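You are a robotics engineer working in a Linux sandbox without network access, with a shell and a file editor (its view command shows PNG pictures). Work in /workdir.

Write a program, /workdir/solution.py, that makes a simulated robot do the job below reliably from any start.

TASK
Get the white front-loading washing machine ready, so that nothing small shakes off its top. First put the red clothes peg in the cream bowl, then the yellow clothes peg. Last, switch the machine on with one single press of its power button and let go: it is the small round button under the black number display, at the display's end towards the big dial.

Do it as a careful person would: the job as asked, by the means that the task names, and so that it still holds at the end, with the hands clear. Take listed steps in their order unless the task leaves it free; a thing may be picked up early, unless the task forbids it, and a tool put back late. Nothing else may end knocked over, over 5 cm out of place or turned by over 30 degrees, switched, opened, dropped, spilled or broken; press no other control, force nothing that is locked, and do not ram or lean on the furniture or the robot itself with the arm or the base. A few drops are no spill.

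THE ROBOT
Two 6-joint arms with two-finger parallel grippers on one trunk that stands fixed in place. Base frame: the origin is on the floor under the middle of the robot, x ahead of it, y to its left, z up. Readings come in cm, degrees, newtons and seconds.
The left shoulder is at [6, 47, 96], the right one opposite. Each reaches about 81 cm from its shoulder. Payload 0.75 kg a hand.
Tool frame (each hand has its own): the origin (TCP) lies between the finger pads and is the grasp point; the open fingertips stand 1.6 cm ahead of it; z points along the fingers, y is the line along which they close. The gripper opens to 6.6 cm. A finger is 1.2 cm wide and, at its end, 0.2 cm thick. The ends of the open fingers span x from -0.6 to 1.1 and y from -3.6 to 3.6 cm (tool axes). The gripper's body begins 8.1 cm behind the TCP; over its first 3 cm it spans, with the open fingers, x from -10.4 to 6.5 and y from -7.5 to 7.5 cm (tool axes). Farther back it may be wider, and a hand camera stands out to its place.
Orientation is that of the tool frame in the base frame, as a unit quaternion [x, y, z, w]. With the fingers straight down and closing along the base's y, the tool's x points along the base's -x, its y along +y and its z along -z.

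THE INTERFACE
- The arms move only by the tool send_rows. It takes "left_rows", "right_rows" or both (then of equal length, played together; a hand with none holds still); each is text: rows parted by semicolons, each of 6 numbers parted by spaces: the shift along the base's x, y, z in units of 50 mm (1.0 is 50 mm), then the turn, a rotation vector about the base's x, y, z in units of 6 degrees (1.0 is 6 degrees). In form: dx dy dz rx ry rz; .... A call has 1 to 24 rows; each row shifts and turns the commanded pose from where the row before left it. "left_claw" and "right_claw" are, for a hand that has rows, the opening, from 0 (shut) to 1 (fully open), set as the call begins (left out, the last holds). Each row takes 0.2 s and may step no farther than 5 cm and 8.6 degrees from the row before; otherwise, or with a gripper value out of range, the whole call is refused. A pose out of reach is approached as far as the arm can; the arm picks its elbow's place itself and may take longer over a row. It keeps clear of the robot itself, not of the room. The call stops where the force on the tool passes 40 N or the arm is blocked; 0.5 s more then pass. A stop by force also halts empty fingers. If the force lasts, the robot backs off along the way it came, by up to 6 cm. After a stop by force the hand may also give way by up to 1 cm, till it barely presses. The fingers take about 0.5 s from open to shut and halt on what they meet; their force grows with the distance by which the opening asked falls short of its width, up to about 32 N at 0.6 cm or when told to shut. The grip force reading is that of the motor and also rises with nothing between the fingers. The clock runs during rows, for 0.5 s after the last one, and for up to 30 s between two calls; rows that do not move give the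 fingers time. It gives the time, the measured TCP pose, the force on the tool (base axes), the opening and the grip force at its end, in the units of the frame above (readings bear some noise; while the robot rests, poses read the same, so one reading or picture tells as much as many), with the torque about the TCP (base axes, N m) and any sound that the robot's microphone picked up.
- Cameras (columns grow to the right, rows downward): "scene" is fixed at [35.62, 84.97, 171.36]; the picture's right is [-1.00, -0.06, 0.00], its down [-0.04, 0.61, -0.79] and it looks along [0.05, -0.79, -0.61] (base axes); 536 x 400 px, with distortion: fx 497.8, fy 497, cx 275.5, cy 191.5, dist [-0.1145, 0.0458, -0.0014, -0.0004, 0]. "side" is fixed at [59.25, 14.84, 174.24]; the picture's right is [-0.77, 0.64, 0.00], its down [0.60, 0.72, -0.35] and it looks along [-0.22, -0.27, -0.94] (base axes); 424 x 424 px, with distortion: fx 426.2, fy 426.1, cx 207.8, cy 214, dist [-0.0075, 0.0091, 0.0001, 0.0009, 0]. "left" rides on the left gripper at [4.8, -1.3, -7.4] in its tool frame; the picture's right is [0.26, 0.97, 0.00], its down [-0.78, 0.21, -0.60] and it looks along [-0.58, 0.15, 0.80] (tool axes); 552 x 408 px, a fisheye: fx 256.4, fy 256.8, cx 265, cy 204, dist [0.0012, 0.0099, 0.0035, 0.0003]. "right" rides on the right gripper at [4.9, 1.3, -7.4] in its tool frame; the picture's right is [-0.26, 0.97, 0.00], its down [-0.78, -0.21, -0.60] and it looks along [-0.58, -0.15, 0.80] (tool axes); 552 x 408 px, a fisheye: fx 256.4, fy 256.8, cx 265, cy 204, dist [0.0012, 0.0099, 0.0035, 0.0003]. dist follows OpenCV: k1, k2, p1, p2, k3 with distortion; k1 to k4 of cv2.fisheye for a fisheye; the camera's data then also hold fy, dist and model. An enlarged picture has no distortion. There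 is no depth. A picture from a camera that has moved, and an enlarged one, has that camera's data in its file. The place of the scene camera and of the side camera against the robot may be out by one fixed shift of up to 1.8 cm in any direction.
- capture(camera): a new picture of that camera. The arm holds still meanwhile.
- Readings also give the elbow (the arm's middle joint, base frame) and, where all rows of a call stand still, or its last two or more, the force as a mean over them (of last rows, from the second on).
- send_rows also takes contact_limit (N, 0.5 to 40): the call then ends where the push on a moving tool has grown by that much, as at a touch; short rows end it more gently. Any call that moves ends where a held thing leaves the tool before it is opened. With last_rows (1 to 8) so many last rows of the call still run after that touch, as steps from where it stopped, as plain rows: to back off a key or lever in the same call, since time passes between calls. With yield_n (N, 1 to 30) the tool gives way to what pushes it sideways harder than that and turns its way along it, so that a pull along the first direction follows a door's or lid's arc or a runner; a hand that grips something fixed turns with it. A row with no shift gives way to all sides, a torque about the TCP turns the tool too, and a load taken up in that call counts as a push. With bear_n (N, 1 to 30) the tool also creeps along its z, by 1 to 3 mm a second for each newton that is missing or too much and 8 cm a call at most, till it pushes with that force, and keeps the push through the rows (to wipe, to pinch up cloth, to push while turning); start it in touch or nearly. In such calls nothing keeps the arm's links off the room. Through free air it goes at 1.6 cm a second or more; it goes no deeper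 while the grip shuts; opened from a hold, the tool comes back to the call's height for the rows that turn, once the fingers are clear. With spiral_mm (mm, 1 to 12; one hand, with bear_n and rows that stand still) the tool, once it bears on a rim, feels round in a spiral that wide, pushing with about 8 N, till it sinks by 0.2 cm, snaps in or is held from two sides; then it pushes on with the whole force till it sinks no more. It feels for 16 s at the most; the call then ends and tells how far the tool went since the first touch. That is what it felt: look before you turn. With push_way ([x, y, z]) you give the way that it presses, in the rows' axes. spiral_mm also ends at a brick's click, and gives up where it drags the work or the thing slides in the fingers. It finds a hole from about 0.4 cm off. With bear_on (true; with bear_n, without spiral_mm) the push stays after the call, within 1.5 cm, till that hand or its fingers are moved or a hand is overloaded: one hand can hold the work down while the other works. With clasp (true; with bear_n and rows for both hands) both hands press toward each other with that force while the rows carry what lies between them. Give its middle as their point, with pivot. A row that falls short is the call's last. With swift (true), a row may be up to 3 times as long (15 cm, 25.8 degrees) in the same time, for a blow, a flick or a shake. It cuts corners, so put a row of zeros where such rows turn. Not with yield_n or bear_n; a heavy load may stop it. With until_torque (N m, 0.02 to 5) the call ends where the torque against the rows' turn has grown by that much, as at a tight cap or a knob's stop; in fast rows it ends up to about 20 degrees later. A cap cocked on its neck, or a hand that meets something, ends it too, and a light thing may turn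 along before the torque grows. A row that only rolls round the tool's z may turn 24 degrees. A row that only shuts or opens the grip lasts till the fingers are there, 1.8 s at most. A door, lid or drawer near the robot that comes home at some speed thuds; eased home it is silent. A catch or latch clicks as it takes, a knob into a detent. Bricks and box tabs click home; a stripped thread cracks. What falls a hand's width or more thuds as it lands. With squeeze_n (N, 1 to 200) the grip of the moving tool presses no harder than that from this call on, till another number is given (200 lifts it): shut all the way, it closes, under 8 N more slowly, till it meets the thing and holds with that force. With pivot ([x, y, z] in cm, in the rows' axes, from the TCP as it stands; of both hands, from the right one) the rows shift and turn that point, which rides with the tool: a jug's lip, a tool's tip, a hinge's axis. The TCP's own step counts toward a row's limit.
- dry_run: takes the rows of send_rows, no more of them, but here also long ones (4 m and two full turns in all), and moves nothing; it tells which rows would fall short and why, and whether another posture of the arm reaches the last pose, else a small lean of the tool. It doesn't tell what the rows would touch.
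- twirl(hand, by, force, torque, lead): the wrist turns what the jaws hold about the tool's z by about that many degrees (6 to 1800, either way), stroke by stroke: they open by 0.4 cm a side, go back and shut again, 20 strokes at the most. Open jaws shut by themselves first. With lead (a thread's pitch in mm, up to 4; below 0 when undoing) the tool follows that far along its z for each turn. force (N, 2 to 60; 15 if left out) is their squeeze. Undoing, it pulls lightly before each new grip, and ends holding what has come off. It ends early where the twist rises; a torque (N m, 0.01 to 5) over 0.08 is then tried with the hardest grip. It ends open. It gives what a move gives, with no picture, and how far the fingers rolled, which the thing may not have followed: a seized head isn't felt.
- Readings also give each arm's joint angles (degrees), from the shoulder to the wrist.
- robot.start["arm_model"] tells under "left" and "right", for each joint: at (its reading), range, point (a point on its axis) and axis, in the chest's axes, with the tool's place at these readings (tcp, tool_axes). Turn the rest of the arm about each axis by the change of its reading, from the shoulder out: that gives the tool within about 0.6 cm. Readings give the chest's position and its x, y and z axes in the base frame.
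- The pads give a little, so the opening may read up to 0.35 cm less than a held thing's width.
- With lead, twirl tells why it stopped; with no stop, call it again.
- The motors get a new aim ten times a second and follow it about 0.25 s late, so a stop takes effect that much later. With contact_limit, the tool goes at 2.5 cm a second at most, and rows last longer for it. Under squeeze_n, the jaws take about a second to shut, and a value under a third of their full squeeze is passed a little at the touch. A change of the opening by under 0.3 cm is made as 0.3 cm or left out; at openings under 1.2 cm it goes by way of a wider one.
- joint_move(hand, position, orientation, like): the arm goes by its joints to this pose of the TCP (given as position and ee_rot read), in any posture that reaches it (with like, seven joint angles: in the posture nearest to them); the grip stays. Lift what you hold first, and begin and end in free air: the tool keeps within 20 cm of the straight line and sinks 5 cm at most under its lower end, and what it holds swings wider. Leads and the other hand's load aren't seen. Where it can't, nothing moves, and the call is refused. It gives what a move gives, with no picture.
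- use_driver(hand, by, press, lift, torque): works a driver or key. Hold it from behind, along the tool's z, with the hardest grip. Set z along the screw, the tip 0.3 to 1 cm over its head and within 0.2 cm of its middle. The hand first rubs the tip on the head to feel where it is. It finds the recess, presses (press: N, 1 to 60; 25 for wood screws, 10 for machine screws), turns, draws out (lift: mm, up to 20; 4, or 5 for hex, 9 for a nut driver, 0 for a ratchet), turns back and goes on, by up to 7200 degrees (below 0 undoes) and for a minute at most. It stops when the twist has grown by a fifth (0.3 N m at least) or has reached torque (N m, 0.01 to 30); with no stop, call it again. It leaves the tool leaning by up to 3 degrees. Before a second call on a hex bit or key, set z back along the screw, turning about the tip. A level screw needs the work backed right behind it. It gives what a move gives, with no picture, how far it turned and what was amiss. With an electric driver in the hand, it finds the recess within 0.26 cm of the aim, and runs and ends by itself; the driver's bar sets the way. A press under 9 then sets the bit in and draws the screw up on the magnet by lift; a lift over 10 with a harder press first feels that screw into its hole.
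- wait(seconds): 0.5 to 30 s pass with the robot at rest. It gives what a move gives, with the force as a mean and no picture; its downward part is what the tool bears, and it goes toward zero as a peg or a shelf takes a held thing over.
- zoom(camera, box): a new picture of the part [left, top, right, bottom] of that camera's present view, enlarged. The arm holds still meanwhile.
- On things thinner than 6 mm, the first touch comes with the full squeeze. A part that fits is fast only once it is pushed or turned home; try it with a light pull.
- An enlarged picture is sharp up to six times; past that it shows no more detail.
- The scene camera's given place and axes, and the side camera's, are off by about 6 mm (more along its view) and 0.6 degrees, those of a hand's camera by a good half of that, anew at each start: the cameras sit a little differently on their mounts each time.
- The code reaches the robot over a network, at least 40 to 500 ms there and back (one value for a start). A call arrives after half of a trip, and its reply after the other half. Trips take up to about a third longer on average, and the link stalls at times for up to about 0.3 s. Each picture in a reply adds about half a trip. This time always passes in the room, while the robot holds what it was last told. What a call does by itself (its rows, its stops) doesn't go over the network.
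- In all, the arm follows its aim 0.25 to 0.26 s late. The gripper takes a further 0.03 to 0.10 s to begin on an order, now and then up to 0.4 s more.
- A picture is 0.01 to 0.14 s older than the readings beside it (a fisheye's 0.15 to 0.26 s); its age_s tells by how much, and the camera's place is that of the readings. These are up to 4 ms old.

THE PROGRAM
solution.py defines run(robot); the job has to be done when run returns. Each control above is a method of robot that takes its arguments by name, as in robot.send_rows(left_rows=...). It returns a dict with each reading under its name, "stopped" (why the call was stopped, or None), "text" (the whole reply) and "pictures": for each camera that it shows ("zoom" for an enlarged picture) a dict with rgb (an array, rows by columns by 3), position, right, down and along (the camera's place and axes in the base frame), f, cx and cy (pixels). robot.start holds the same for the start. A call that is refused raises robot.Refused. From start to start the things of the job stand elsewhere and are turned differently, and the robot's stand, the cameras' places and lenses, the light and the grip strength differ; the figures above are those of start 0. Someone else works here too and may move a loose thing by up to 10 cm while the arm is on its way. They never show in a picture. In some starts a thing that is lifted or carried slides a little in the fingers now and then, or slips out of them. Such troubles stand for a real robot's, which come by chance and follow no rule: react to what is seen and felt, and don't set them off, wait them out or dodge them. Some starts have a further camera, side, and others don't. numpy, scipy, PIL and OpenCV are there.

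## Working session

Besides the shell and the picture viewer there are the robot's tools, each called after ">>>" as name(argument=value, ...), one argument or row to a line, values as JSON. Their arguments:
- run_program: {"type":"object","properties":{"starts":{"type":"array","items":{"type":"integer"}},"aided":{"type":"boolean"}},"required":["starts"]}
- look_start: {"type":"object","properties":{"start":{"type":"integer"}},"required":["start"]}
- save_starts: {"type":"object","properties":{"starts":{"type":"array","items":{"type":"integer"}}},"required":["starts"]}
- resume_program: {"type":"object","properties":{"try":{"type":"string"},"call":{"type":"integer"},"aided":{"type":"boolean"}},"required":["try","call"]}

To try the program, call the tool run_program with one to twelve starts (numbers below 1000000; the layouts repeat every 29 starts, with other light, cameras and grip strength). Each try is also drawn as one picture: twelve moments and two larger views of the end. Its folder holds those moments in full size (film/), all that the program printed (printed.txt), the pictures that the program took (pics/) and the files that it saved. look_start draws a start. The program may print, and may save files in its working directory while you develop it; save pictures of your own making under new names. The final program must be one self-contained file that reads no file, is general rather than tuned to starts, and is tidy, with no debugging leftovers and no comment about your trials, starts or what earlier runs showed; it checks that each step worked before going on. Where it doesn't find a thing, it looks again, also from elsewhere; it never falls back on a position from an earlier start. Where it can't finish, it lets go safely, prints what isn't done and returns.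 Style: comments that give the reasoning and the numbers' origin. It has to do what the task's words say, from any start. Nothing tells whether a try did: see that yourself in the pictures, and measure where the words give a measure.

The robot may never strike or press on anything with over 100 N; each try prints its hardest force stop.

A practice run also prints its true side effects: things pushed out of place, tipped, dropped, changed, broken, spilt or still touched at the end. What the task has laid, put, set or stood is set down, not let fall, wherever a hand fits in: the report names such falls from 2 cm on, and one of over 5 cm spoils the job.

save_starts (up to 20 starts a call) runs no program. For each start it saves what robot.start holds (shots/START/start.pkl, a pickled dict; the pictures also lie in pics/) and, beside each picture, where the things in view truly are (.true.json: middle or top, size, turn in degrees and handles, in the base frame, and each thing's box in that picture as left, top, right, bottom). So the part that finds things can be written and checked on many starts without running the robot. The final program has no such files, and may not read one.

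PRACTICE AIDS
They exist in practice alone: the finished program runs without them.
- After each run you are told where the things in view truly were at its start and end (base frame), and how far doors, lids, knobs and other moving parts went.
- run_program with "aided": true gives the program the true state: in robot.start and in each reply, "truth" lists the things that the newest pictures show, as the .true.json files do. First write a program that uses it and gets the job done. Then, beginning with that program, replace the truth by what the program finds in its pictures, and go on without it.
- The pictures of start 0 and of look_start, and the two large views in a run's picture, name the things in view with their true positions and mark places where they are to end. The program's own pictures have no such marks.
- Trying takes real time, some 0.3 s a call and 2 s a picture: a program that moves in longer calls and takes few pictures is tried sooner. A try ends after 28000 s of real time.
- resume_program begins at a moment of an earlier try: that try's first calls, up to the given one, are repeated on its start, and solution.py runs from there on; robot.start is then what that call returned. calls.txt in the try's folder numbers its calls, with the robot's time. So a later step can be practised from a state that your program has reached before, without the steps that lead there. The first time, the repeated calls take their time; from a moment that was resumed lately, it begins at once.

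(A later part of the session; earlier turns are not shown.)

```bash
cd /workdir; cat dev/src/10_head.py dev/src/20_view.py dev/src/30_arm.py
```

```text
"""Put the red, then the yellow clothes peg into the bowl, and switch the washing machine on.

The right arm handles the pegs and the left one presses the button. The readings of these
light arms are centimetres off, so each arm calibrates itself on what its hand camera sees,
and every last move is aimed from a close look. Units are cm, degrees and newtons.
"""
from contextlib import suppress
from functools import lru_cache
from itertools import product
from typing import NamedTuple

import cv2
import numpy as np
from scipy import ndimage
from scipy.optimize import least_squares
from scipy.spatial import cKDTree
from scipy.spatial.distance import pdist
from scipy.spatial.transform import Rotation

UP = np.array([0.0, 0.0, 1.0])
NOTHING = np.empty((0, 3))

# The arm, from its model: shoulder to elbow, elbow to wrist, wrist to TCP.
UPPER_ARM, FOREARM, HAND = 30.58, 30.0, 20.0
SHOULDERS = {"left": np.array([6.0, 47.0, 96.0]), "right": np.array([6.0, -47.0, 96.0])}
# How far the wrist is sent from the shoulder. With the elbow nearly straight, the joints'
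# friction reads as 35 N at the first of these and as the 40 N that stop a move at the second.
EASY_REACH, FULL_REACH = 57.5, 59.0
JOINT_DOUBT = np.array([1.0, 1.0, 1.0, 3.0, 3.0, 3.0])  # how far off each joint's zero may be

# The gripper in its tool frame, measured in pictures of it.
FULL_GAP = 6.6
EMPTY_GAP = 0.35  # half of a peg's thinnest part
# A finger's outline: x, z, and how far its inner and outer face lie beyond the gap.
FINGER = [(3.05, -7.0, 0.4, 2.4), (3.05, -4.2, 0.4, 2.4), (0.89, 1.6, 0.0, 0.1),
          (-0.1, 1.6, 0.0, 0.1), (-3.0, -5.0, 0.5, 2.3), (-3.0, -7.0, 0.5, 2.3)]
# The fingertip's edges that the hand camera sees: x, y beyond the gap, z.
TIP_OUTLINE = np.array([(1.35, 1.32, -1.0), (0.89, -0.02, 1.6),
                        (-0.1, -0.03, 1.6), (-0.99, 0.2, -1.0)])
TIP = np.array([0.4, 0.0, 1.6])  # middle of the fingertips
PINCH = np.array([0.6, 0.0, 0.9])  # middle of the part that holds a thing 1 cm high
# The rest of the right hand: outlines in x and z, each with the y from and to which it reaches.
HAND_PARTS = [([(-2.6, -7), (3.2, -7), (3.2, -9.7), (-2.6, -9.7)], (-7.5, 7.5)),  # the fingers' rail
              ([(4.7, -7.7), (5.75, -6.85), (6.6, -7.9), (5, -9)], (-0.3, 2.9)),  # the camera
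              ([(-10.4, -9.5), (-2.6, -9.5), (-2.6, -13), (-10.4, -13)], (-2.5, 2.5)),  # a bracket
              ([(-3.5, -9.7), (3.5, -9.7), (3.5, -22), (-3.5, -22)], (-3.5, 3.5))]  # the wrist

# The machine and the things on it.
TOP = 85.0  # height of the machine's top
COLOURS = ("red", "yellow")  # of the pegs, in the order asked for
# A peg lies flat as a wedge: 7.2 long, 1.0 high, 0.7 wide at its mouth (+x), 1.8 at its tail.
PEG = np.array([(x, side * half, z) for x, half in ((3.6, 0.35), (-3.6, 0.9))
                for side in (-1, 1) for z in (-0.5, 0.5)])
PEG_ENDS = np.array([(3.6, 0.0, 0.0), (-3.6, 0.0, 0.0)])
PEG_LEVEL = TOP + 0.5
BOWL_PROFILE = np.array([(4.0, 0.0), (5.5, 1.3), (6.5, 3.5), (7.25, 6.25)])  # outer radius, height
BOWL_INSIDE = np.array([(3.7, 0.45), (5.1, 1.6), (6.1, 3.6), (6.85, 6.25)])
BOWL_RADIUS, BOWL_HEIGHT = BOWL_PROFILE[-1]
RIM_LEVEL = TOP + BOWL_HEIGHT
CARTON_HEIGHT = 25.0
# The wall cupboard over the machine: its underside, and the heading of its front, which
# passes 17 cm or more to the right of the right shoulder.
CUPBOARD_LEVEL, CUPBOARD_HEADING, CUPBOARD_ASIDE = 121.0, 45.0, 17.0
# The panel's frame has its origin at the foot of the power button, x into the machine,
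# y towards the dial and z up. The display's corners in it:
DISPLAY = np.array([(0, 2.55, 2.0), (0, 2.55, 5.2), (0, -12.45, 5.2), (0, -12.45, 2.0)])
BUTTON_LEVEL = 76.0


class Trouble(Exception):
    """A step did not work."""


# ---------------------------------------------------------------- geometry

def unit(vector):
    return vector / np.linalg.norm(vector, axis=-1, keepdims=True)


def turn(rotation_vector):
    """Matrix of a rotation vector given in degrees."""
    return cv2.Rodrigues(np.radians(np.asarray(rotation_vector, float)))[0]


def level(heading):
    """Level unit vector(s) at a heading in degrees."""
    angle = np.radians(heading)
    return np.stack([np.cos(angle), np.sin(angle), np.zeros_like(angle)], axis=-1)


def heading_of(vector):
    return np.degrees(np.arctan2(vector[1], vector[0]))


def flat(vector):
    return vector * [1, 1, 0]


def apart(one, other):
    """Level distance between two places."""
    return np.linalg.norm(flat(one - other))


def wrap(angle, period=360):
    return (angle + period / 2) % period - period / 2


def tool_axes(heading, tilt, lean=0):
    """Fingers down, then tilted forward towards the heading and leant sideways.
    The hand camera is on the near side and looks along the heading."""
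    down = np.diag([-1.0, 1.0, -1.0])
    return turn([0, 0, heading]) @ turn([lean, 0, 0]) @ turn([0, -tilt, 0]) @ down


def trace(corners, spacing):
    """Points along a line of corners, about `spacing` apart."""
    corners = np.asarray(corners, float)
    return np.vstack([np.linspace(a, b, 2 + int(np.linalg.norm(b - a) / spacing))
                      for a, b in zip(corners, corners[1:])])


def grid(spans, step):
    """All shifts within the spans (one for each of x, y, z), `step` apart."""
    ticks = [step * np.arange(-round(span / step), round(span / step) + 1) for span in spans]
    return np.stack(np.meshgrid(*ticks, indexing="ij"), axis=-1).reshape(-1, 3)


def finger_points(gap, side, spacing=0.6):
    """Points on the edges of one finger (side is -1 or 1), in the tool frame."""
    inner = [(x, side * (gap / 2 + y), z) for x, z, y, _ in FINGER]
    outer = [(x, side * (gap / 2 + y), z) for x, z, _, y in FINGER]
    return np.vstack([trace(inner, spacing), trace(outer, spacing)])


def part_points(outline, reach):
    """Points on the edges of one of HAND_PARTS."""
    faces = [trace([(x, y, z) for x, z in outline + outline[:1]], 1.2) for y in reach]
    return np.vstack(faces + [trace([(x, y, z) for y in reach], 1.2) for x, z in outline])


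HAND_BODY = np.vstack([part_points(*part) for part in HAND_PARTS])


@lru_cache
def hand_points(gap):
    return np.vstack([HAND_BODY, finger_points(gap, -1), finger_points(gap, 1)])


class Pose(NamedTuple):
    """A frame: its origin and, as columns, its axes."""
    position: np.ndarray
    axes: np.ndarray

    def place(self, points):
        """From this frame into the base frame."""
        return self.position + points @ self.axes.T

    def local(self, points):
        """From the base frame into this frame."""
        return (points - self.position) @ self.axes

    def carry(self, other):
        return Pose(self.place(other.position), self.axes @ other.axes)

    def shifted(self, shift):
        return Pose(self.position + shift, self.axes)


def tip_at(place, axes, tip=TIP):
    """The tool's pose that has this point of the fingertips at the place."""
    return Pose(place - axes @ tip, axes)


def turn_between(start, end):
    """Rotation vector in degrees that takes the axes `start` to `end`."""
    return Rotation.from_matrix(end @ start.T).as_rotvec(degrees=True)


class View:
    """A picture with its lens and the place of its camera."""

    def __init__(self, picture):
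        self.rgb = picture["rgb"]
        axes = np.column_stack([picture["right"], picture["down"], picture["along"]])
        self.camera = Pose(np.array(picture["position"], float),
                           Rotation.from_matrix(axes).as_matrix())
        self.focal = np.array([picture["f"], picture.get("fy", picture["f"])])
        self.centre = np.array([picture["cx"], picture["cy"]])
        self.fisheye = picture.get("model") == "fisheye"
        self.dist = np.array(picture.get("dist", np.zeros(5)), float)
        self.clear = np.ones(self.rgb.shape[:2], np.uint8)  # 0 where the world is hidden
        if self.fisheye:  # its corners are black
            rows, columns = np.indices(self.clear.shape)
            self.clear[np.hypot(columns - self.centre[0], rows - self.centre[1]) > 262] = 0

    def _stretch(self, radius):
        """The lens's radial distortion; its tangential part stays under a pixel."""
        terms = self.dist if self.fisheye else self.dist[[0, 1, 4]]
        return 1 + sum(k * radius ** (2 * n + 2) for n, k in enumerate(terms))

    def project(self, points):
        local = self.camera.local(points)
        aside = np.linalg.norm(local[..., :2], axis=-1, keepdims=True) + 1e-9
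        angle = np.minimum(np.arctan2(aside, local[..., 2:]), 1.45)
        radius = angle if self.fisheye else np.tan(angle)
        stretch = self._stretch(np.minimum(radius, 1.5))
        return local[..., :2] / aside * radius * stretch * self.focal + self.centre

    def rays(self, pixels):
        """Unit rays through pixels, in the base frame."""
        plane = (np.asarray(pixels, float) - self.centre) / self.focal
        seen = np.linalg.norm(plane, axis=-1, keepdims=True) + 1e-9
        radius = seen
        for _ in range(6):
            radius = seen / self._stretch(radius)
        angle = radius if self.fisheye else np.arctan(radius)
        local = np.concatenate([plane / seen * np.sin(angle), np.cos(angle)], axis=-1)
        return local @ self.camera.axes.T

    def on_level(self, pixels, height):
        """Where the pixels' rays meet a level; far away if they point above it."""
        rays, eye = self.rays(pixels), self.camera.position
        return eye + rays * (height - eye[2]) / np.minimum(rays[..., 2:], -0.02)

    def sample(self, image, pixels):
        """Values of a one-channel image at pixels; NaN outside it or where it is hidden."""
        image = np.where(self.clear > 0, image, np.nan).astype(np.float32)
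        return ndimage.map_coordinates(image, [pixels[..., 1], pixels[..., 0]], order=1, cval=np.nan)

    def grey(self, blur=0.8):
        return cv2.GaussianBlur(self.rgb.astype(np.float32).mean(axis=2), (0, 0), blur)


def image_normals(pixels):
    """Unit normals of an outline given as a row of pixels (next to last axis)."""
    tangent = np.gradient(pixels, axis=-2)
    return unit(tangent[..., ::-1] * [1, -1] + 1e-9)


def step_across(view, image, edges, shifts, width):
    """For each shift of the edges (rows of points), by how much the image is brighter on
    their left, as the picture shows them, than on their right, summed along them."""
    pixels = view.project(edges + shifts[:, None, None])
    left = width * image_normals(pixels)
    return np.nansum(view.sample(image, pixels + left) - view.sample(image, pixels - left), axis=(1, 2))


def sides_of(corners, count=12):
    """Rows of points along the sides from corner to corner, short of the corners."""
    return np.array([np.linspace(a, b, count + 2)[1:-1] for a, b in zip(corners, corners[1:])])


def align_dark(view, edges):
    """The shift, up to 1.2 cm each way, that lays the edges round a black thing on their right."""
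    shift = np.zeros(3)
    pixels_per_cm = view.focal[0] / np.linalg.norm(edges.mean(axis=(0, 1)) - view.camera.position)
    for span, step in ((1.2, 0.24), (0.3, 0.1), (0.12, 0.04)):
        width = max(1.5, 0.9 * step * pixels_per_cm)
        brightness = view.grey(blur=width / 2)
        shifts = shift + grid([span] * 3, step)
        shift = shifts[np.argmax(step_across(view, np.minimum(brightness, 200), edges, shifts, width))]
    return shift


# ---------------------------------------------------------------- the arm

def camera_shift(view, tool, gap):
    """How far the hand camera sits from its given place (tool axes), by its view of the fingers."""
    corners = TIP_OUTLINE + [0, gap / 2, 0]
    edges = np.vstack([sides_of(corners[::-1]), sides_of(corners * [1, -1, 1])])
    return -align_dark(view, tool.place(edges)) @ tool.axes


class Arm:
    """One arm with its hand camera. Its poses are true ones, as far as it is calibrated."""

    def __init__(self, robot, side):
        self.robot, self.side, self.shoulder = robot, side, SHOULDERS[side]
        self.offsets = np.zeros(6)  # true joint angles less those read
        self.sightings, self.touches = [], []  # what the offsets are fitted to
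        self.held = NOTHING  # points of what the fingers hold, in the tool frame
        self.clicks = 0
        self._read(robot.start)
        self.command = self.reading
        self.mount = camera_shift(View(robot.start["pictures"][side]), self.reading, self.gap)

    def _read(self, reply):
        axes = Rotation.from_quat(reply[f"{self.side}_ee_rot"]).as_matrix()
        self.reading = Pose(np.array(reply[f"{self.side}_position"], float), axes)
        self.gap = reply[f"{self.side}_finger_gap"]
        self.clicks += "click" in str(reply.get("heard"))
        self.reply = reply

    def wrist(self, pose):
        return pose.position - HAND * pose.axes[..., 2]

    def elbow(self, pose):
        """The elbow is up, in the upright plane through the shoulder and the wrist."""
        along = unit(self.wrist(pose) - self.shoulder)
        span = min(self.stretch(pose), UPPER_ARM + FOREARM - 0.05)
        ahead = (span ** 2 + UPPER_ARM ** 2 - FOREARM ** 2) / (2 * span)
        return self.shoulder + ahead * along + np.sqrt(UPPER_ARM ** 2 - ahead ** 2) * unit(UP - along[2] * along)

    def stretch(self, pose):
        return np.linalg.norm(self.wrist(pose) - self.shoulder)

    def joints(self, pose):
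        """Axis and a point on it for each joint, with the tool at the pose."""
        elbow, wrist = self.elbow(pose), self.wrist(pose)
        across = unit(np.cross(UP, wrist - self.shoulder))
        forearm, fingers = unit(wrist - elbow), pose.axes[:, 2]
        return [(UP, self.shoulder), (across, self.shoulder), (across, elbow),
                (forearm, wrist), (unit(np.cross(forearm, fingers)), wrist), (fingers, wrist)]

    def correction(self, joints, offsets):
        """The rigid move from where the hand is read to where it is."""
        move = Pose(np.zeros(3), np.eye(3))
        for (axis, point), angle in zip(joints, offsets):
            matrix = turn(axis * angle)
            move = move.carry(Pose(point - matrix @ point, matrix))
        return move

    def true_pose(self, reading):
        return self.correction(self.joints(reading), self.offsets).carry(reading)

    @property
    def pose(self):
        return self.true_pose(self.reading)

    def command_for(self, pose):
        """The reading at which the hand truly has this pose."""
        command = pose
        for _ in range(3):
            result = self.true_pose(command)
            command = Pose(command.position + pose.position - result.position,
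                           turn(turn_between(result.axes, pose.axes)) @ command.axes)
        return command

    def within_reach(self, pose, reach=EASY_REACH):
        """The pose, drawn back level towards the shoulder if the wrist is beyond this reach."""
        span = self.wrist(pose) - self.shoulder
        excess = np.linalg.norm(flat(span)) - np.sqrt(reach ** 2 - span[2] ** 2)
        return pose.shifted(-max(excess, 0) * unit(flat(span)))

    def outline(self, pose, gap):
        """Points on the hand and on what it holds."""
        return pose.place(np.vstack([hand_points(gap), self.held]))

    def lowest(self, pose):
        return self.outline(pose, self.gap)[:, 2].min()

    def sag(self, pose):
        """How far friction and weight leave the hand below its command while the shoulder lifts
        the arm. It was measured as 2.3 cm at 52 cm from the shoulder, and 4 cm at 72."""
        return 0.085 * max(apart(pose.position, self.shoulder) - 25, 10)

    def path(self, start, end, shares):
        """Poses between two, swinging round the shoulder as the arm's first joint does."""
        def unswung(pose):
            azimuth = heading_of(pose.position - self.shoulder)
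            back = turn([0, 0, -azimuth])
            return azimuth, back @ (pose.position - self.shoulder), back @ pose.axes

        (azimuth, position, axes), (last_azimuth, last_position, last_axes) = unswung(start), unswung(end)
        twist = turn_between(axes, last_axes)
        return [Pose(self.shoulder, turn([0, 0, azimuth + share * (last_azimuth - azimuth)])).carry(
                Pose(position + share * (last_position - position), turn(share * twist) @ axes))
                for share in shares]

    def course(self, stops):
        """Where the hand will be, about every 2 cm, when it is sent through these poses.
        The sag builds up while the elbow rises, as it also does when the hand draws back."""
        last, sag = self.true_pose(self.command), self.command.position[2] - self.reading.position[2]
        for stop in stops:
            count = 2 + int(np.linalg.norm(stop.position - last.position) / 2)
            for pose in self.path(last, stop, np.arange(1, count + 1) / count):
                rise = 2.5 * (self.elbow(pose) - self.elbow(last)) + 0.5 * (pose.position - last.position)
                last, sag = pose, np.clip(sag + rise[2], 0.8, self.sag(pose))
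                yield pose.shifted(-sag * UP)

    def _send(self, poses, gap=None, **options):
        """Play commanded poses as rows."""
        if gap is not None:
            options[f"{self.side}_claw"] = gap / FULL_GAP
        for first in range(0, len(poses), 24):
            rows = []
            for pose in poses[first:first + 24]:
                row = np.r_[(pose.position - self.command.position) / 5,
                            turn_between(self.command.axes, pose.axes) / 6]
                rows.append(" ".join(f"{value:.5f}" for value in row))
                self.command = pose
            self._read(self.robot.send_rows(**{f"{self.side}_rows": ";".join(rows)}, **options))
            if self.reply["stopped"]:
                self.command = self.reading  # a stop drops the old command
                raise Trouble(f"the {self.side} arm was stopped ({self.reply['stopped']})")

    def _glide(self, commands, step, gap=None):
        """Start and stop gently at each command, at most `step` cm and twice as many degrees a row."""
        poses = [self.command]
        for command in commands:
            command = self.within_reach(command, UPPER_ARM + FOREARM - 0.15)
            probe = self.path(poses[-1], command, np.linspace(0, 1, 9))
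            length = 8 * max(max(np.linalg.norm(b.position - a.position),
                                 np.linalg.norm(turn_between(a.axes, b.axes)) / 2)
                             for a, b in zip(probe, probe[1:]))
            count = 1 + int(np.pi / 2 * length / step)
            shares = (1 - np.cos(np.pi * np.arange(1, count + 1) / count)) / 2
            # A last row stands still, since the arm and its pictures are a quarter of a second late.
            poses += self.path(poses[-1], command, np.r_[shares, 1])
        self._send(poses[1:], gap)

    def move(self, *poses, step=3.0, gap=None):
        """Go through the poses. Friction leaves the hand a little short of each, and sagging."""
        self._glide([self.command_for(pose) for pose in poses], step, gap)

    def rise_to(self, height):
        """Swing up about the shoulder until the hand and its load are about this high, and draw
        back if the arm is stretched. Friction reads highest when the shoulder lifts while a nearly
        straight elbow bends. So the elbow first straightens a little, and then bends in one row."""
        lack = max(height - self.lowest(self.pose), 0)
        stretched = self.stretch(self.command) > EASY_REACH + 0.6
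        if lack > 1 or stretched:
            slack = max(self.sag(self.pose) + self.reading.position[2] - self.command.position[2], 0)
            angle = np.degrees((lack + slack) / apart(self.pose.position, self.shoulder))
            swing = Pose(self.shoulder, turn(-angle * self.joints(self.command)[1][0]))
            raised = swing.carry(self.command.shifted(-self.shoulder))
            self._glide([raised.shifted(0.4 * unit(self.wrist(raised) - self.shoulder))], 1.5)
        if stretched:
            self._send([self.within_reach(self.command, EASY_REACH - 1.5)] * 2)

    def advance(self, shift, step=1.0):
        """Shift the command. Tells how the fingertips moved."""
        before = self.pose.place(TIP)
        self._glide([self.command.shifted(shift)], step)
        return self.pose.place(TIP) - before

    def approach(self, pose, run_up, within=0.15, gap=None):
        """Come exactly onto the line of a straight run-up to the pose, and along it to its end.

        Where friction leaves a joint depends on the way it came, so small corrections go
        astray. But the same run-up gives the same miss, which the next one can allow for,
        and further steps in its direction are followed truly. Going a little too far is let
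        pass, since taking it back would put slack into the joints."""
        command, way = self.command_for(pose), unit(run_up)
        for _ in range(4):
            self._glide([command.shifted(-run_up), command], 1.5, gap)
            miss = pose.place(TIP) - self.pose.place(TIP)
            miss -= np.clip(miss @ way, -0.7, 0) * way
            if np.linalg.norm(miss) < within:
                break
            command = command.shifted(miss)
        if np.linalg.norm(miss) > 0.8:
            raise Trouble(f"the {self.side} arm does not get to its aim")

    def set_gap(self, gap, **options):
        self._send([self.command] * 5, gap, **options)

    def look(self):
        return self._view(self.robot.capture(camera=self.side)["pictures"][self.side])

    def zoom(self, view, spot, radius):
        """An enlarged picture of so many cm round a spot of the present view."""
        size = np.array(view.rgb.shape[1::-1])
        half = view.focal[0] * np.arctan2(radius, np.linalg.norm(spot - view.camera.position))
        middle = np.clip(view.project(spot), 0, size)
        box = np.r_[np.maximum(middle - half, 0), np.minimum(middle + half, size)].astype(int)
        return self._view(self.robot.zoom(camera=self.side, box=box.tolist())["pictures"]["zoom"])

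    def _view(self, picture):
        view = View(picture)
        view.joints = self.joints(self.reading)
        view.read_camera = view.camera.shifted(self.reading.axes @ self.mount)
        view.camera = self.camera_of(view, self.offsets)
        for part in (finger_points(self.gap, -1), finger_points(self.gap, 1), self.held):
            points = self.pose.place(part)
            ahead = points[view.camera.local(points)[:, 2] > 1.5]
            if len(ahead):
                hull = cv2.convexHull(view.project(ahead).astype(np.int32))
                cv2.fillConvexPoly(view.clear, hull, 0)
        return view

    def camera_of(self, view, offsets):
        return self.correction(view.joints, offsets).carry(view.read_camera)

    def note_sighting(self, name, view, seen, marks):
        """Keep the rays to points of a thing. `marks` has their true heights and distances."""
        self.sightings.append((name, view, unit(view.camera.local(seen)), marks))

    def note_touch(self, point):
        """Keep that this point of the tool is now on the machine's top."""
        self.touches.append((self.joints(self.reading), self.reading.place(point)))

    def _misfits(self, offsets):
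        misfits, known = [], {}
        for name, view, rays, marks in self.sightings:
            camera = self.camera_of(view, offsets)
            rays = rays @ camera.axes.T
            steepness = np.maximum(-rays[:, 2], 0.1)
            ranges = (camera.position[2] - marks[:, 2]) / steepness
            points = camera.position + rays * ranges[:, None]
            # 0.2 cm of backlash and a pixel or two, which count for more in a slanting view.
            doubt = np.mean((0.2 + 0.005 * ranges) / steepness)
            misfits.append((pdist(points) - pdist(marks)) / (0.5 * doubt))
            middle, heading = points.mean(axis=0), heading_of(points[0] - points[-1])
            earlier = known.setdefault(name, [])
            for old_middle, old_heading, old_doubt in earlier:
                shift = np.r_[(middle - old_middle)[:2], wrap(heading - old_heading, 180) / 8]
                misfits.append(shift / np.hypot(doubt, old_doubt) / len(earlier) ** 0.25)
            earlier.append((middle, heading, doubt))
        for joints, point in self.touches:
            misfits.append([(self.correction(joints, offsets).place(point)[2] - TOP) / 0.15])
        return np.concatenate(misfits + [0.3 * offsets / JOINT_DOUBT] * 11)

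    def calibrate(self, *views):
        """Fit the joints' offsets so that each thing has its size and stays in its place from
        view to view. A thing that someone has moved gives outliers, which the loss ignores.
        The priors are split up, so that the loss leaves them whole."""
        for scale in (3.0, 1.0):
            self.offsets = least_squares(self._misfits, self.offsets, loss="cauchy", f_scale=scale,
                                         ftol=1e-4, max_nfev=20).x
        for view in views:
            view.camera = self.camera_of(view, self.offsets)
```

```bash
cd /workdir; cat dev/src/40_sight.py dev/src/60_button.py dev/src/90_run.py dev/harness.py
```

```text
# ---------------------------------------------------------------- finding things

def patches(view, mask, least_area):
    """The convex outlines, in pixels, of those patches of a mask that are seen whole."""
    hidden = cv2.erode(view.clear, np.ones((9, 9)), borderValue=0) == 0
    count, labels, stats, _ = cv2.connectedComponentsWithStats(mask.astype(np.uint8) & view.clear)
    cut = set(labels[hidden])
    for label in range(1, count):
        if stats[label, cv2.CC_STAT_AREA] >= least_area and label not in cut:
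            yield cv2.convexHull(cv2.findNonZero((labels == label).astype(np.uint8)))[:, 0].astype(float)


def fit_shape(view, outline, corners, guess, eaten):
    """The pose near the guess in which a convex shape has this outline, and the misfit in cm.
    Outlines are compared by how far they reach in sixteen directions. The guess's height and
    uprightness count only a little, since the camera's own may be wrong. `eaten` is how
    many pixels blur and glare take off the outline."""
    rays = view.rays(outline)
    frame = np.linalg.svd(rays, full_matrices=False)[2]  # line of sight, length, breadth
    frame *= np.sign(frame[0] @ rays[0])

    def flatten(vectors):
        local = vectors @ frame.T
        return local[:, 1:] / local[:, :1]

    def posed(change):
        return Pose(guess.position + change[:3], turn(change[3:]) @ guess.axes)

    def misfits(change):
        points = posed(change).place(corners) - view.camera.position
        beyond = (flatten(points) @ directions).max(axis=0) - reaches
        return np.r_[beyond * distance, change[2:5] * [0.04, 0.03, 0.03]]

    circle = level(np.arange(0, 360, 22.5))[:, :2]
    directions = unit(circle / (np.ptp(flatten(rays), axis=0) + 1e-6)).T
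    reaches = (flatten(rays) @ directions).max(axis=0) + eaten / view.focal[0]
    distance = np.linalg.norm(guess.position - view.camera.position)
    fit = least_squares(misfits, np.zeros(6), method="lm", x_scale=[1, 1, 1, 8, 8, 8], ftol=1e-3)
    return posed(fit.x), np.sqrt(np.mean(fit.fun ** 2))


def long_way(points):
    """Heading of the direction in which points on a level spread most."""
    return heading_of(np.linalg.svd(points - points.mean(axis=0), full_matrices=False)[2][0])


def colourfulness(view, colour):
    """For each pixel, how strongly it has the colour, whatever its brightness."""
    red, green, blue = np.moveaxis(cv2.GaussianBlur(view.rgb.astype(np.float32), (0, 0), 0.6), 2, 0)
    lead = {"red": red - np.maximum(green, blue) - np.maximum(green - blue, 0),
            "yellow": (np.minimum(red, green) - blue) * (green > 0.55 * red) * (red > 0.9 * green),
            "green": green - np.maximum(red, blue)}[colour]
    return lead / (np.maximum(np.maximum(red, green), blue) + 35)


def on_machine(points):
    """Whether points lie in the part of the room where the machine's top can be."""
    away = flat(points - SHOULDERS["right"])
    radius, azimuth = np.linalg.norm(away, axis=-1), np.degrees(np.arctan2(away[..., 1], away[..., 0]))
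    return (radius > 25) & (radius < 92) & (azimuth > 0) & (azimuth < 65)


def find_peg(view, colour):
    """The pose of the peg of this colour, if it is seen whole on the machine's top.
    Lamps tint the cream bowl and glare bleaches the pegs, so several thresholds are tried
    and the patch that has a peg's shape best is taken."""
    strength, best, least = colourfulness(view, colour), None, 0.22
    for threshold in (0.25, 0.33, 0.41):
        mask = cv2.morphologyEx(np.uint8(strength > threshold), cv2.MORPH_CLOSE, np.ones((5, 5)))
        for outline in patches(view, mask, 40):
            points = view.on_level(outline, PEG_LEVEL)
            centre = (points.max(axis=0) + points.min(axis=0)) / 2
            if not (on_machine(centre) and 4.5 < pdist(points).max() < 14):
                continue
            for about, roll in product((0, 180), (0, 90)):  # one that has fallen may lie on its back
                guess = Pose(centre, turn([0, 0, long_way(points) + about]) @ turn([roll, 0, 0]))
                peg, misfit = fit_shape(view, outline, PEG, guess, eaten=1.5)
                misfit += 0.05 * bool(roll)
                if misfit < least and view.rays(outline)[:, 2].max() < -0.2:
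                    best, least = peg, misfit
    return best


def bowl_scores(view, centres, width):
    """How well a bowl at each place explains the picture: 1 if all along its outline
    it is creamier (more green than blue) than what lies `width` cm outside."""
    circle = level(np.arange(0, 360, 10))
    body = np.vstack([radius * circle + height * UP for radius, height in BOWL_PROFILE])
    pixels = view.project(centres[:, None] + body)
    outward = unit(circle[:, :2] / np.ptp(pixels, axis=1, keepdims=True))
    farthest = np.argmax(pixels @ outward.transpose(0, 2, 1), axis=1)
    outline = np.take_along_axis(pixels, farthest[..., None], axis=1)
    widths = width * view.focal[0] / np.linalg.norm(centres - view.camera.position, axis=1)
    step = outward * np.clip(widths, 1.5, 25)[:, None, None]
    red, green, blue = np.moveaxis(view.rgb.astype(np.float32), 2, 0)
    cream = np.maximum(np.minimum(red, green) - blue, 0) / np.percentile(green, 90)
    cream = cv2.GaussianBlur(cream, (0, 0), np.clip(np.median(widths) / 3, 0.8, 4))
    gain = view.sample(cream, outline - step) - view.sample(cream, outline + step)
    return np.nansum(np.tanh(gain / 0.07), axis=1) / len(circle)


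def find_bowl(view, near, span):
    """The middle of the bowl's foot within `span` of a place, and its score."""
    centre = flat(near) + TOP * UP
    for span, step, width in ((span, 1.2, 1.0), (1.6, 0.4, 0.5), (0.45, 0.15, 0.25)):
        centres = centre + grid([span, span, 0], step)
        scores = bowl_scores(view, centres, width) * on_machine(centres)
        centre = centres[np.argmax(scores)]
    return centre, scores.max()


def find_carton(view):
    """Points of the top that the green powder carton stands on or hides, a centimetre apart."""
    mask = cv2.morphologyEx(np.uint8(colourfulness(view, "green") > 0.12) & view.clear,
                            cv2.MORPH_OPEN, np.ones((3, 3)))
    points = view.on_level(np.argwhere(mask)[:, ::-1], TOP)
    return np.unique(np.round(points[on_machine(points)]), axis=0)


def find_display(view):
    """The panel's frame, by the black display, or None."""
    grey = view.grey()
    surround = cv2.morphologyEx(grey, cv2.MORPH_CLOSE, np.ones((61, 61)))
    middle, best, least = DISPLAY.mean(axis=0), None, 0.13
    for outline in patches(view, (grey < 0.5 * surround) & (surround > 70), 400):
        points = view.on_level(outline, BUTTON_LEVEL + middle[2])
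        centre = (points.max(axis=0) + points.min(axis=0)) / 2
        if not 8 < pdist(points).max() < 30 or np.linalg.norm(centre - view.camera.position) > 60:
            continue
        sight = heading_of(centre - view.camera.position)
        axes = turn([0, 0, sight + wrap(long_way(points) + 90 - sight, 180)])
        panel, misfit = fit_shape(view, outline, DISPLAY, Pose(centre - axes @ middle, axes), eaten=0.7)
        if misfit < least and abs(panel.position[2] - BUTTON_LEVEL) < 5:
            best, least = panel, misfit
    return best


# ---------------------------------------------------------------- the power button

PRESSER = np.array([-0.1, 0.0, 1.6])  # the corner of the shut fingertips that leads
# Looks at the machine's front from over the gap between it and the robot's stand.
PANEL_SEARCH = [Pose(np.array(place, float), tool_axes(heading, tilt)) for place, heading, tilt in (
    ((24, 13, 101), -40, 44), ((27, 10, 98), -50, 38), ((22, 5, 100), -30, 48), ((30, 18, 100), -55, 48))]


def facing(panel, place, veer=17, tilt=42):
    """The pose that has the presser at a place of the panel's frame. The fingers' rail runs
    along the panel, and the tilt keeps the camera off the door and the forearm off the stand."""
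    inward = panel.axes[:, 0]
    fingers = tool_axes(heading_of(inward) + veer, tilt)[:, 2]
    across = unit(np.cross(inward, fingers))
    axes = np.column_stack([np.cross(across, fingers), across, fingers])
    return tip_at(panel.place(np.array(place, float)), axes, PRESSER)


def sight_panel(arm):
    """Look, calibrate on the display, and tell the panel's frame, or None."""
    view = arm.look()
    panel = find_display(view)
    if panel is None:
        return None
    arm.note_sighting("display", view, panel.place(DISPLAY), DISPLAY + BUTTON_LEVEL * UP)
    arm.calibrate(view)
    panel = find_display(view) or panel
    return Pose(panel.position, turn([0, 0, heading_of(panel.axes[:, 1]) - 90]))


def find_panel(arm):
    """Find the display, and come nearer by looks that have to bear the find out."""
    for pose in PANEL_SEARCH:
        arm.move(pose, gap=FULL_GAP)
        panel, confirmed = sight_panel(arm), 0
        if panel is None:
            continue
        for look in (((-12, -3, 20), -8, 38), ((-8, 4, 15), 10, 45), ((-4, -2, 12), 17, 42)):
            arm.move(facing(panel, *look))
            again = sight_panel(arm)
            confirmed += again is not None
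            panel = again or panel
        if confirmed >= 2:
            return panel
    raise Trouble("the machine's display was not found")


def press(arm, panel):
    """Aim by the display's near end, then push in small steps until the button clicks."""
    inward = panel.axes[:, 0]
    arm.approach(facing(panel, (-2.4, 0, -0.2)), 3 * inward, 0.3)
    close = arm.zoom(arm.look(), panel.place(np.array([0, -1, 2.0])), 6)
    shift = align_dark(close, sides_of(panel.place(DISPLAY[[0, 1, 2, 3, 0]]), 30))
    panel = panel.shifted(shift)
    arm.set_gap(0, squeeze_n=10)
    # The fingertips are flat and slant, so their leading corner goes a little under the middle.
    arm.approach(facing(panel, (-1.8, 0, -0.2)), 3 * inward)
    lost = 0  # the soft arm pushes with about 35 N for each cm that it falls short
    while not arm.clicks and lost < 0.6 and panel.local(arm.pose.place(PRESSER))[0] < 0.8:
        lost = max(0, lost + 0.18 - arm.advance(0.2 * inward) @ inward)
    print("   pressed", arm.clicks, round(lost, 2), panel.local(arm.pose.place(PRESSER)))  #DBG


def shows_digits(arm, panel):
    """Whether the yellow digits in the middle of the display are lit."""
    middle = panel.place(DISPLAY.mean(axis=0) + grid([0, 3.0, 1.0], 0.1))
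    for place in ((-6, -2, 15), (-9, -6, 18)):
        arm.move(facing(panel, place), gap=FULL_GAP)
        view = arm.zoom(arm.look(), middle.mean(axis=0), 9)
        share = np.mean(view.sample(colourfulness(view, "yellow"), view.project(middle)) > 0.35)
        print("lit", round(share, 2))  #DBG
        if share > 0.06:  # lit digits cover about a third
            return True
    return False


def switch_on(arm):
    """Press until there has been one click, and never again: a second would switch it off."""
    for _ in range(3):
        panel = find_panel(arm)
        try:
            press(arm, panel)
        except Trouble as trouble:
            print(f"The press ended early, since {trouble}.")
        arm.move(facing(panel, (-4.5, 0, 0)), step=1.5)
        lit = shows_digits(arm, panel)
        arm.move(PANEL_SEARCH[0])
        if lit:
            return
        if arm.clicks:
            raise Trouble("the power button clicked, but the display stays dark")
    raise Trouble("the power button did not click")


# ---------------------------------------------------------------- the job

def persist(step, tries):
    """Run a step, which is told the number of the attempt, until it ends without trouble."""
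    for attempt in range(tries):
        try:
            return step(attempt)
        except Trouble as trouble:
            if attempt == tries - 1:
                raise
            print(f"Trying again, since {trouble}.")


def make_ready(left, right):
    """Take the left arm out of the way, and the right one to the open side of the cupboard."""
    left.move(Pose(np.array([28.0, 30.0, 106.0]), tool_axes(-40, 20)))
    azimuth = azimuth_of(right.pose.position)
    if azimuth < 25:  # only when folded in this far does the arm swing past the cupboard's corner
        right.move(around_right(35, azimuth, 96, 45), around_right(35, 45, 96, 45))


def withdraw(top):
    """Lay down what the right hand still holds, and take it off the machine."""
    if len(top.arm.held) and top.arm.gap > EMPTY_GAP:
        put_back(top)
    top.travel(around_right(36, 25, 97, 40), FULL_GAP)


def run(robot):
    left, right = Arm(robot, "left"), Arm(robot, "right")
    top = Worktop(right)
    not_done = [f"the {colour} peg is not in the bowl" for colour in COLOURS] + ["the machine is not on"]
    try:
        make_ready(left, right)
        persist(lambda _: top.survey(), 2)
        try:
            for colour in COLOURS:
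                persist(lambda attempt: put_away(top, colour, attempt), 8)
                top.in_bowl.append(colour)
                not_done.pop(0)
        finally:
            persist(lambda _: withdraw(top), 3)
        switch_on(left)
        print("Both pegs are in the bowl, and the machine is on.")
    except (Trouble, robot.Refused) as trouble:
        print(f"Stopped, since {trouble}. Not done: {'; '.join(not_done)}.")

# ---- development harness (not part of the final program)
import pickle as _pk, traceback as _tb
LOG=[];MOVES=[]
class _Spy:
    def __init__(s,r): s._r=r; s.start=r.start; s.Refused=r.Refused; s.truth=r.start.get('truth'); s.n=0
    def __getattr__(s,name):
        f=getattr(s._r,name)
        def g(**k):
            s.n+=1
            r=f(**k)
            if r.get('truth'): s.truth=r['truth']
            if name=='send_rows':
                t=r['text'];MOVES.append(dict(n=s.n,k=k,**{x:r[x] for x in r if x.startswith(('left_','right_','stopped','time','heard'))}))
                if r['stopped'] or any(w in t.lower() for w in('sound','click','thud','heard','short')): print('  CALL',s.n,str(r['stopped'])[:70],r.get('heard'))
            return r
        return g
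_view0=Arm._view
def _view1(self,picture):
    v=_view0(self,picture)
    pic=dict(picture); pic['rgb']=cv2.imencode('.png',picture['rgb'])[1]
    LOG.append(dict(side=self.side,pic=pic,reading=tuple(self.reading),gap=self.gap,offsets=self.offsets.copy(),mount=self.mount,truth=self.robot.truth,n=self.robot.n,time=self.reply['time']))
    return v
Arm._view=_view1
_run0=run
def run(robot):
    np.set_printoptions(precision=2,suppress=True,linewidth=200)
    spy=_Spy(robot)
    try: _run0(spy)
    except Exception: print(_tb.format_exc())
    _pk.dump(LOG,open('views.pkl','wb'))
    _pk.dump(MOVES,open('moves.pkl','wb'))
    print('calls',spy.n,'views',len(LOG))
```

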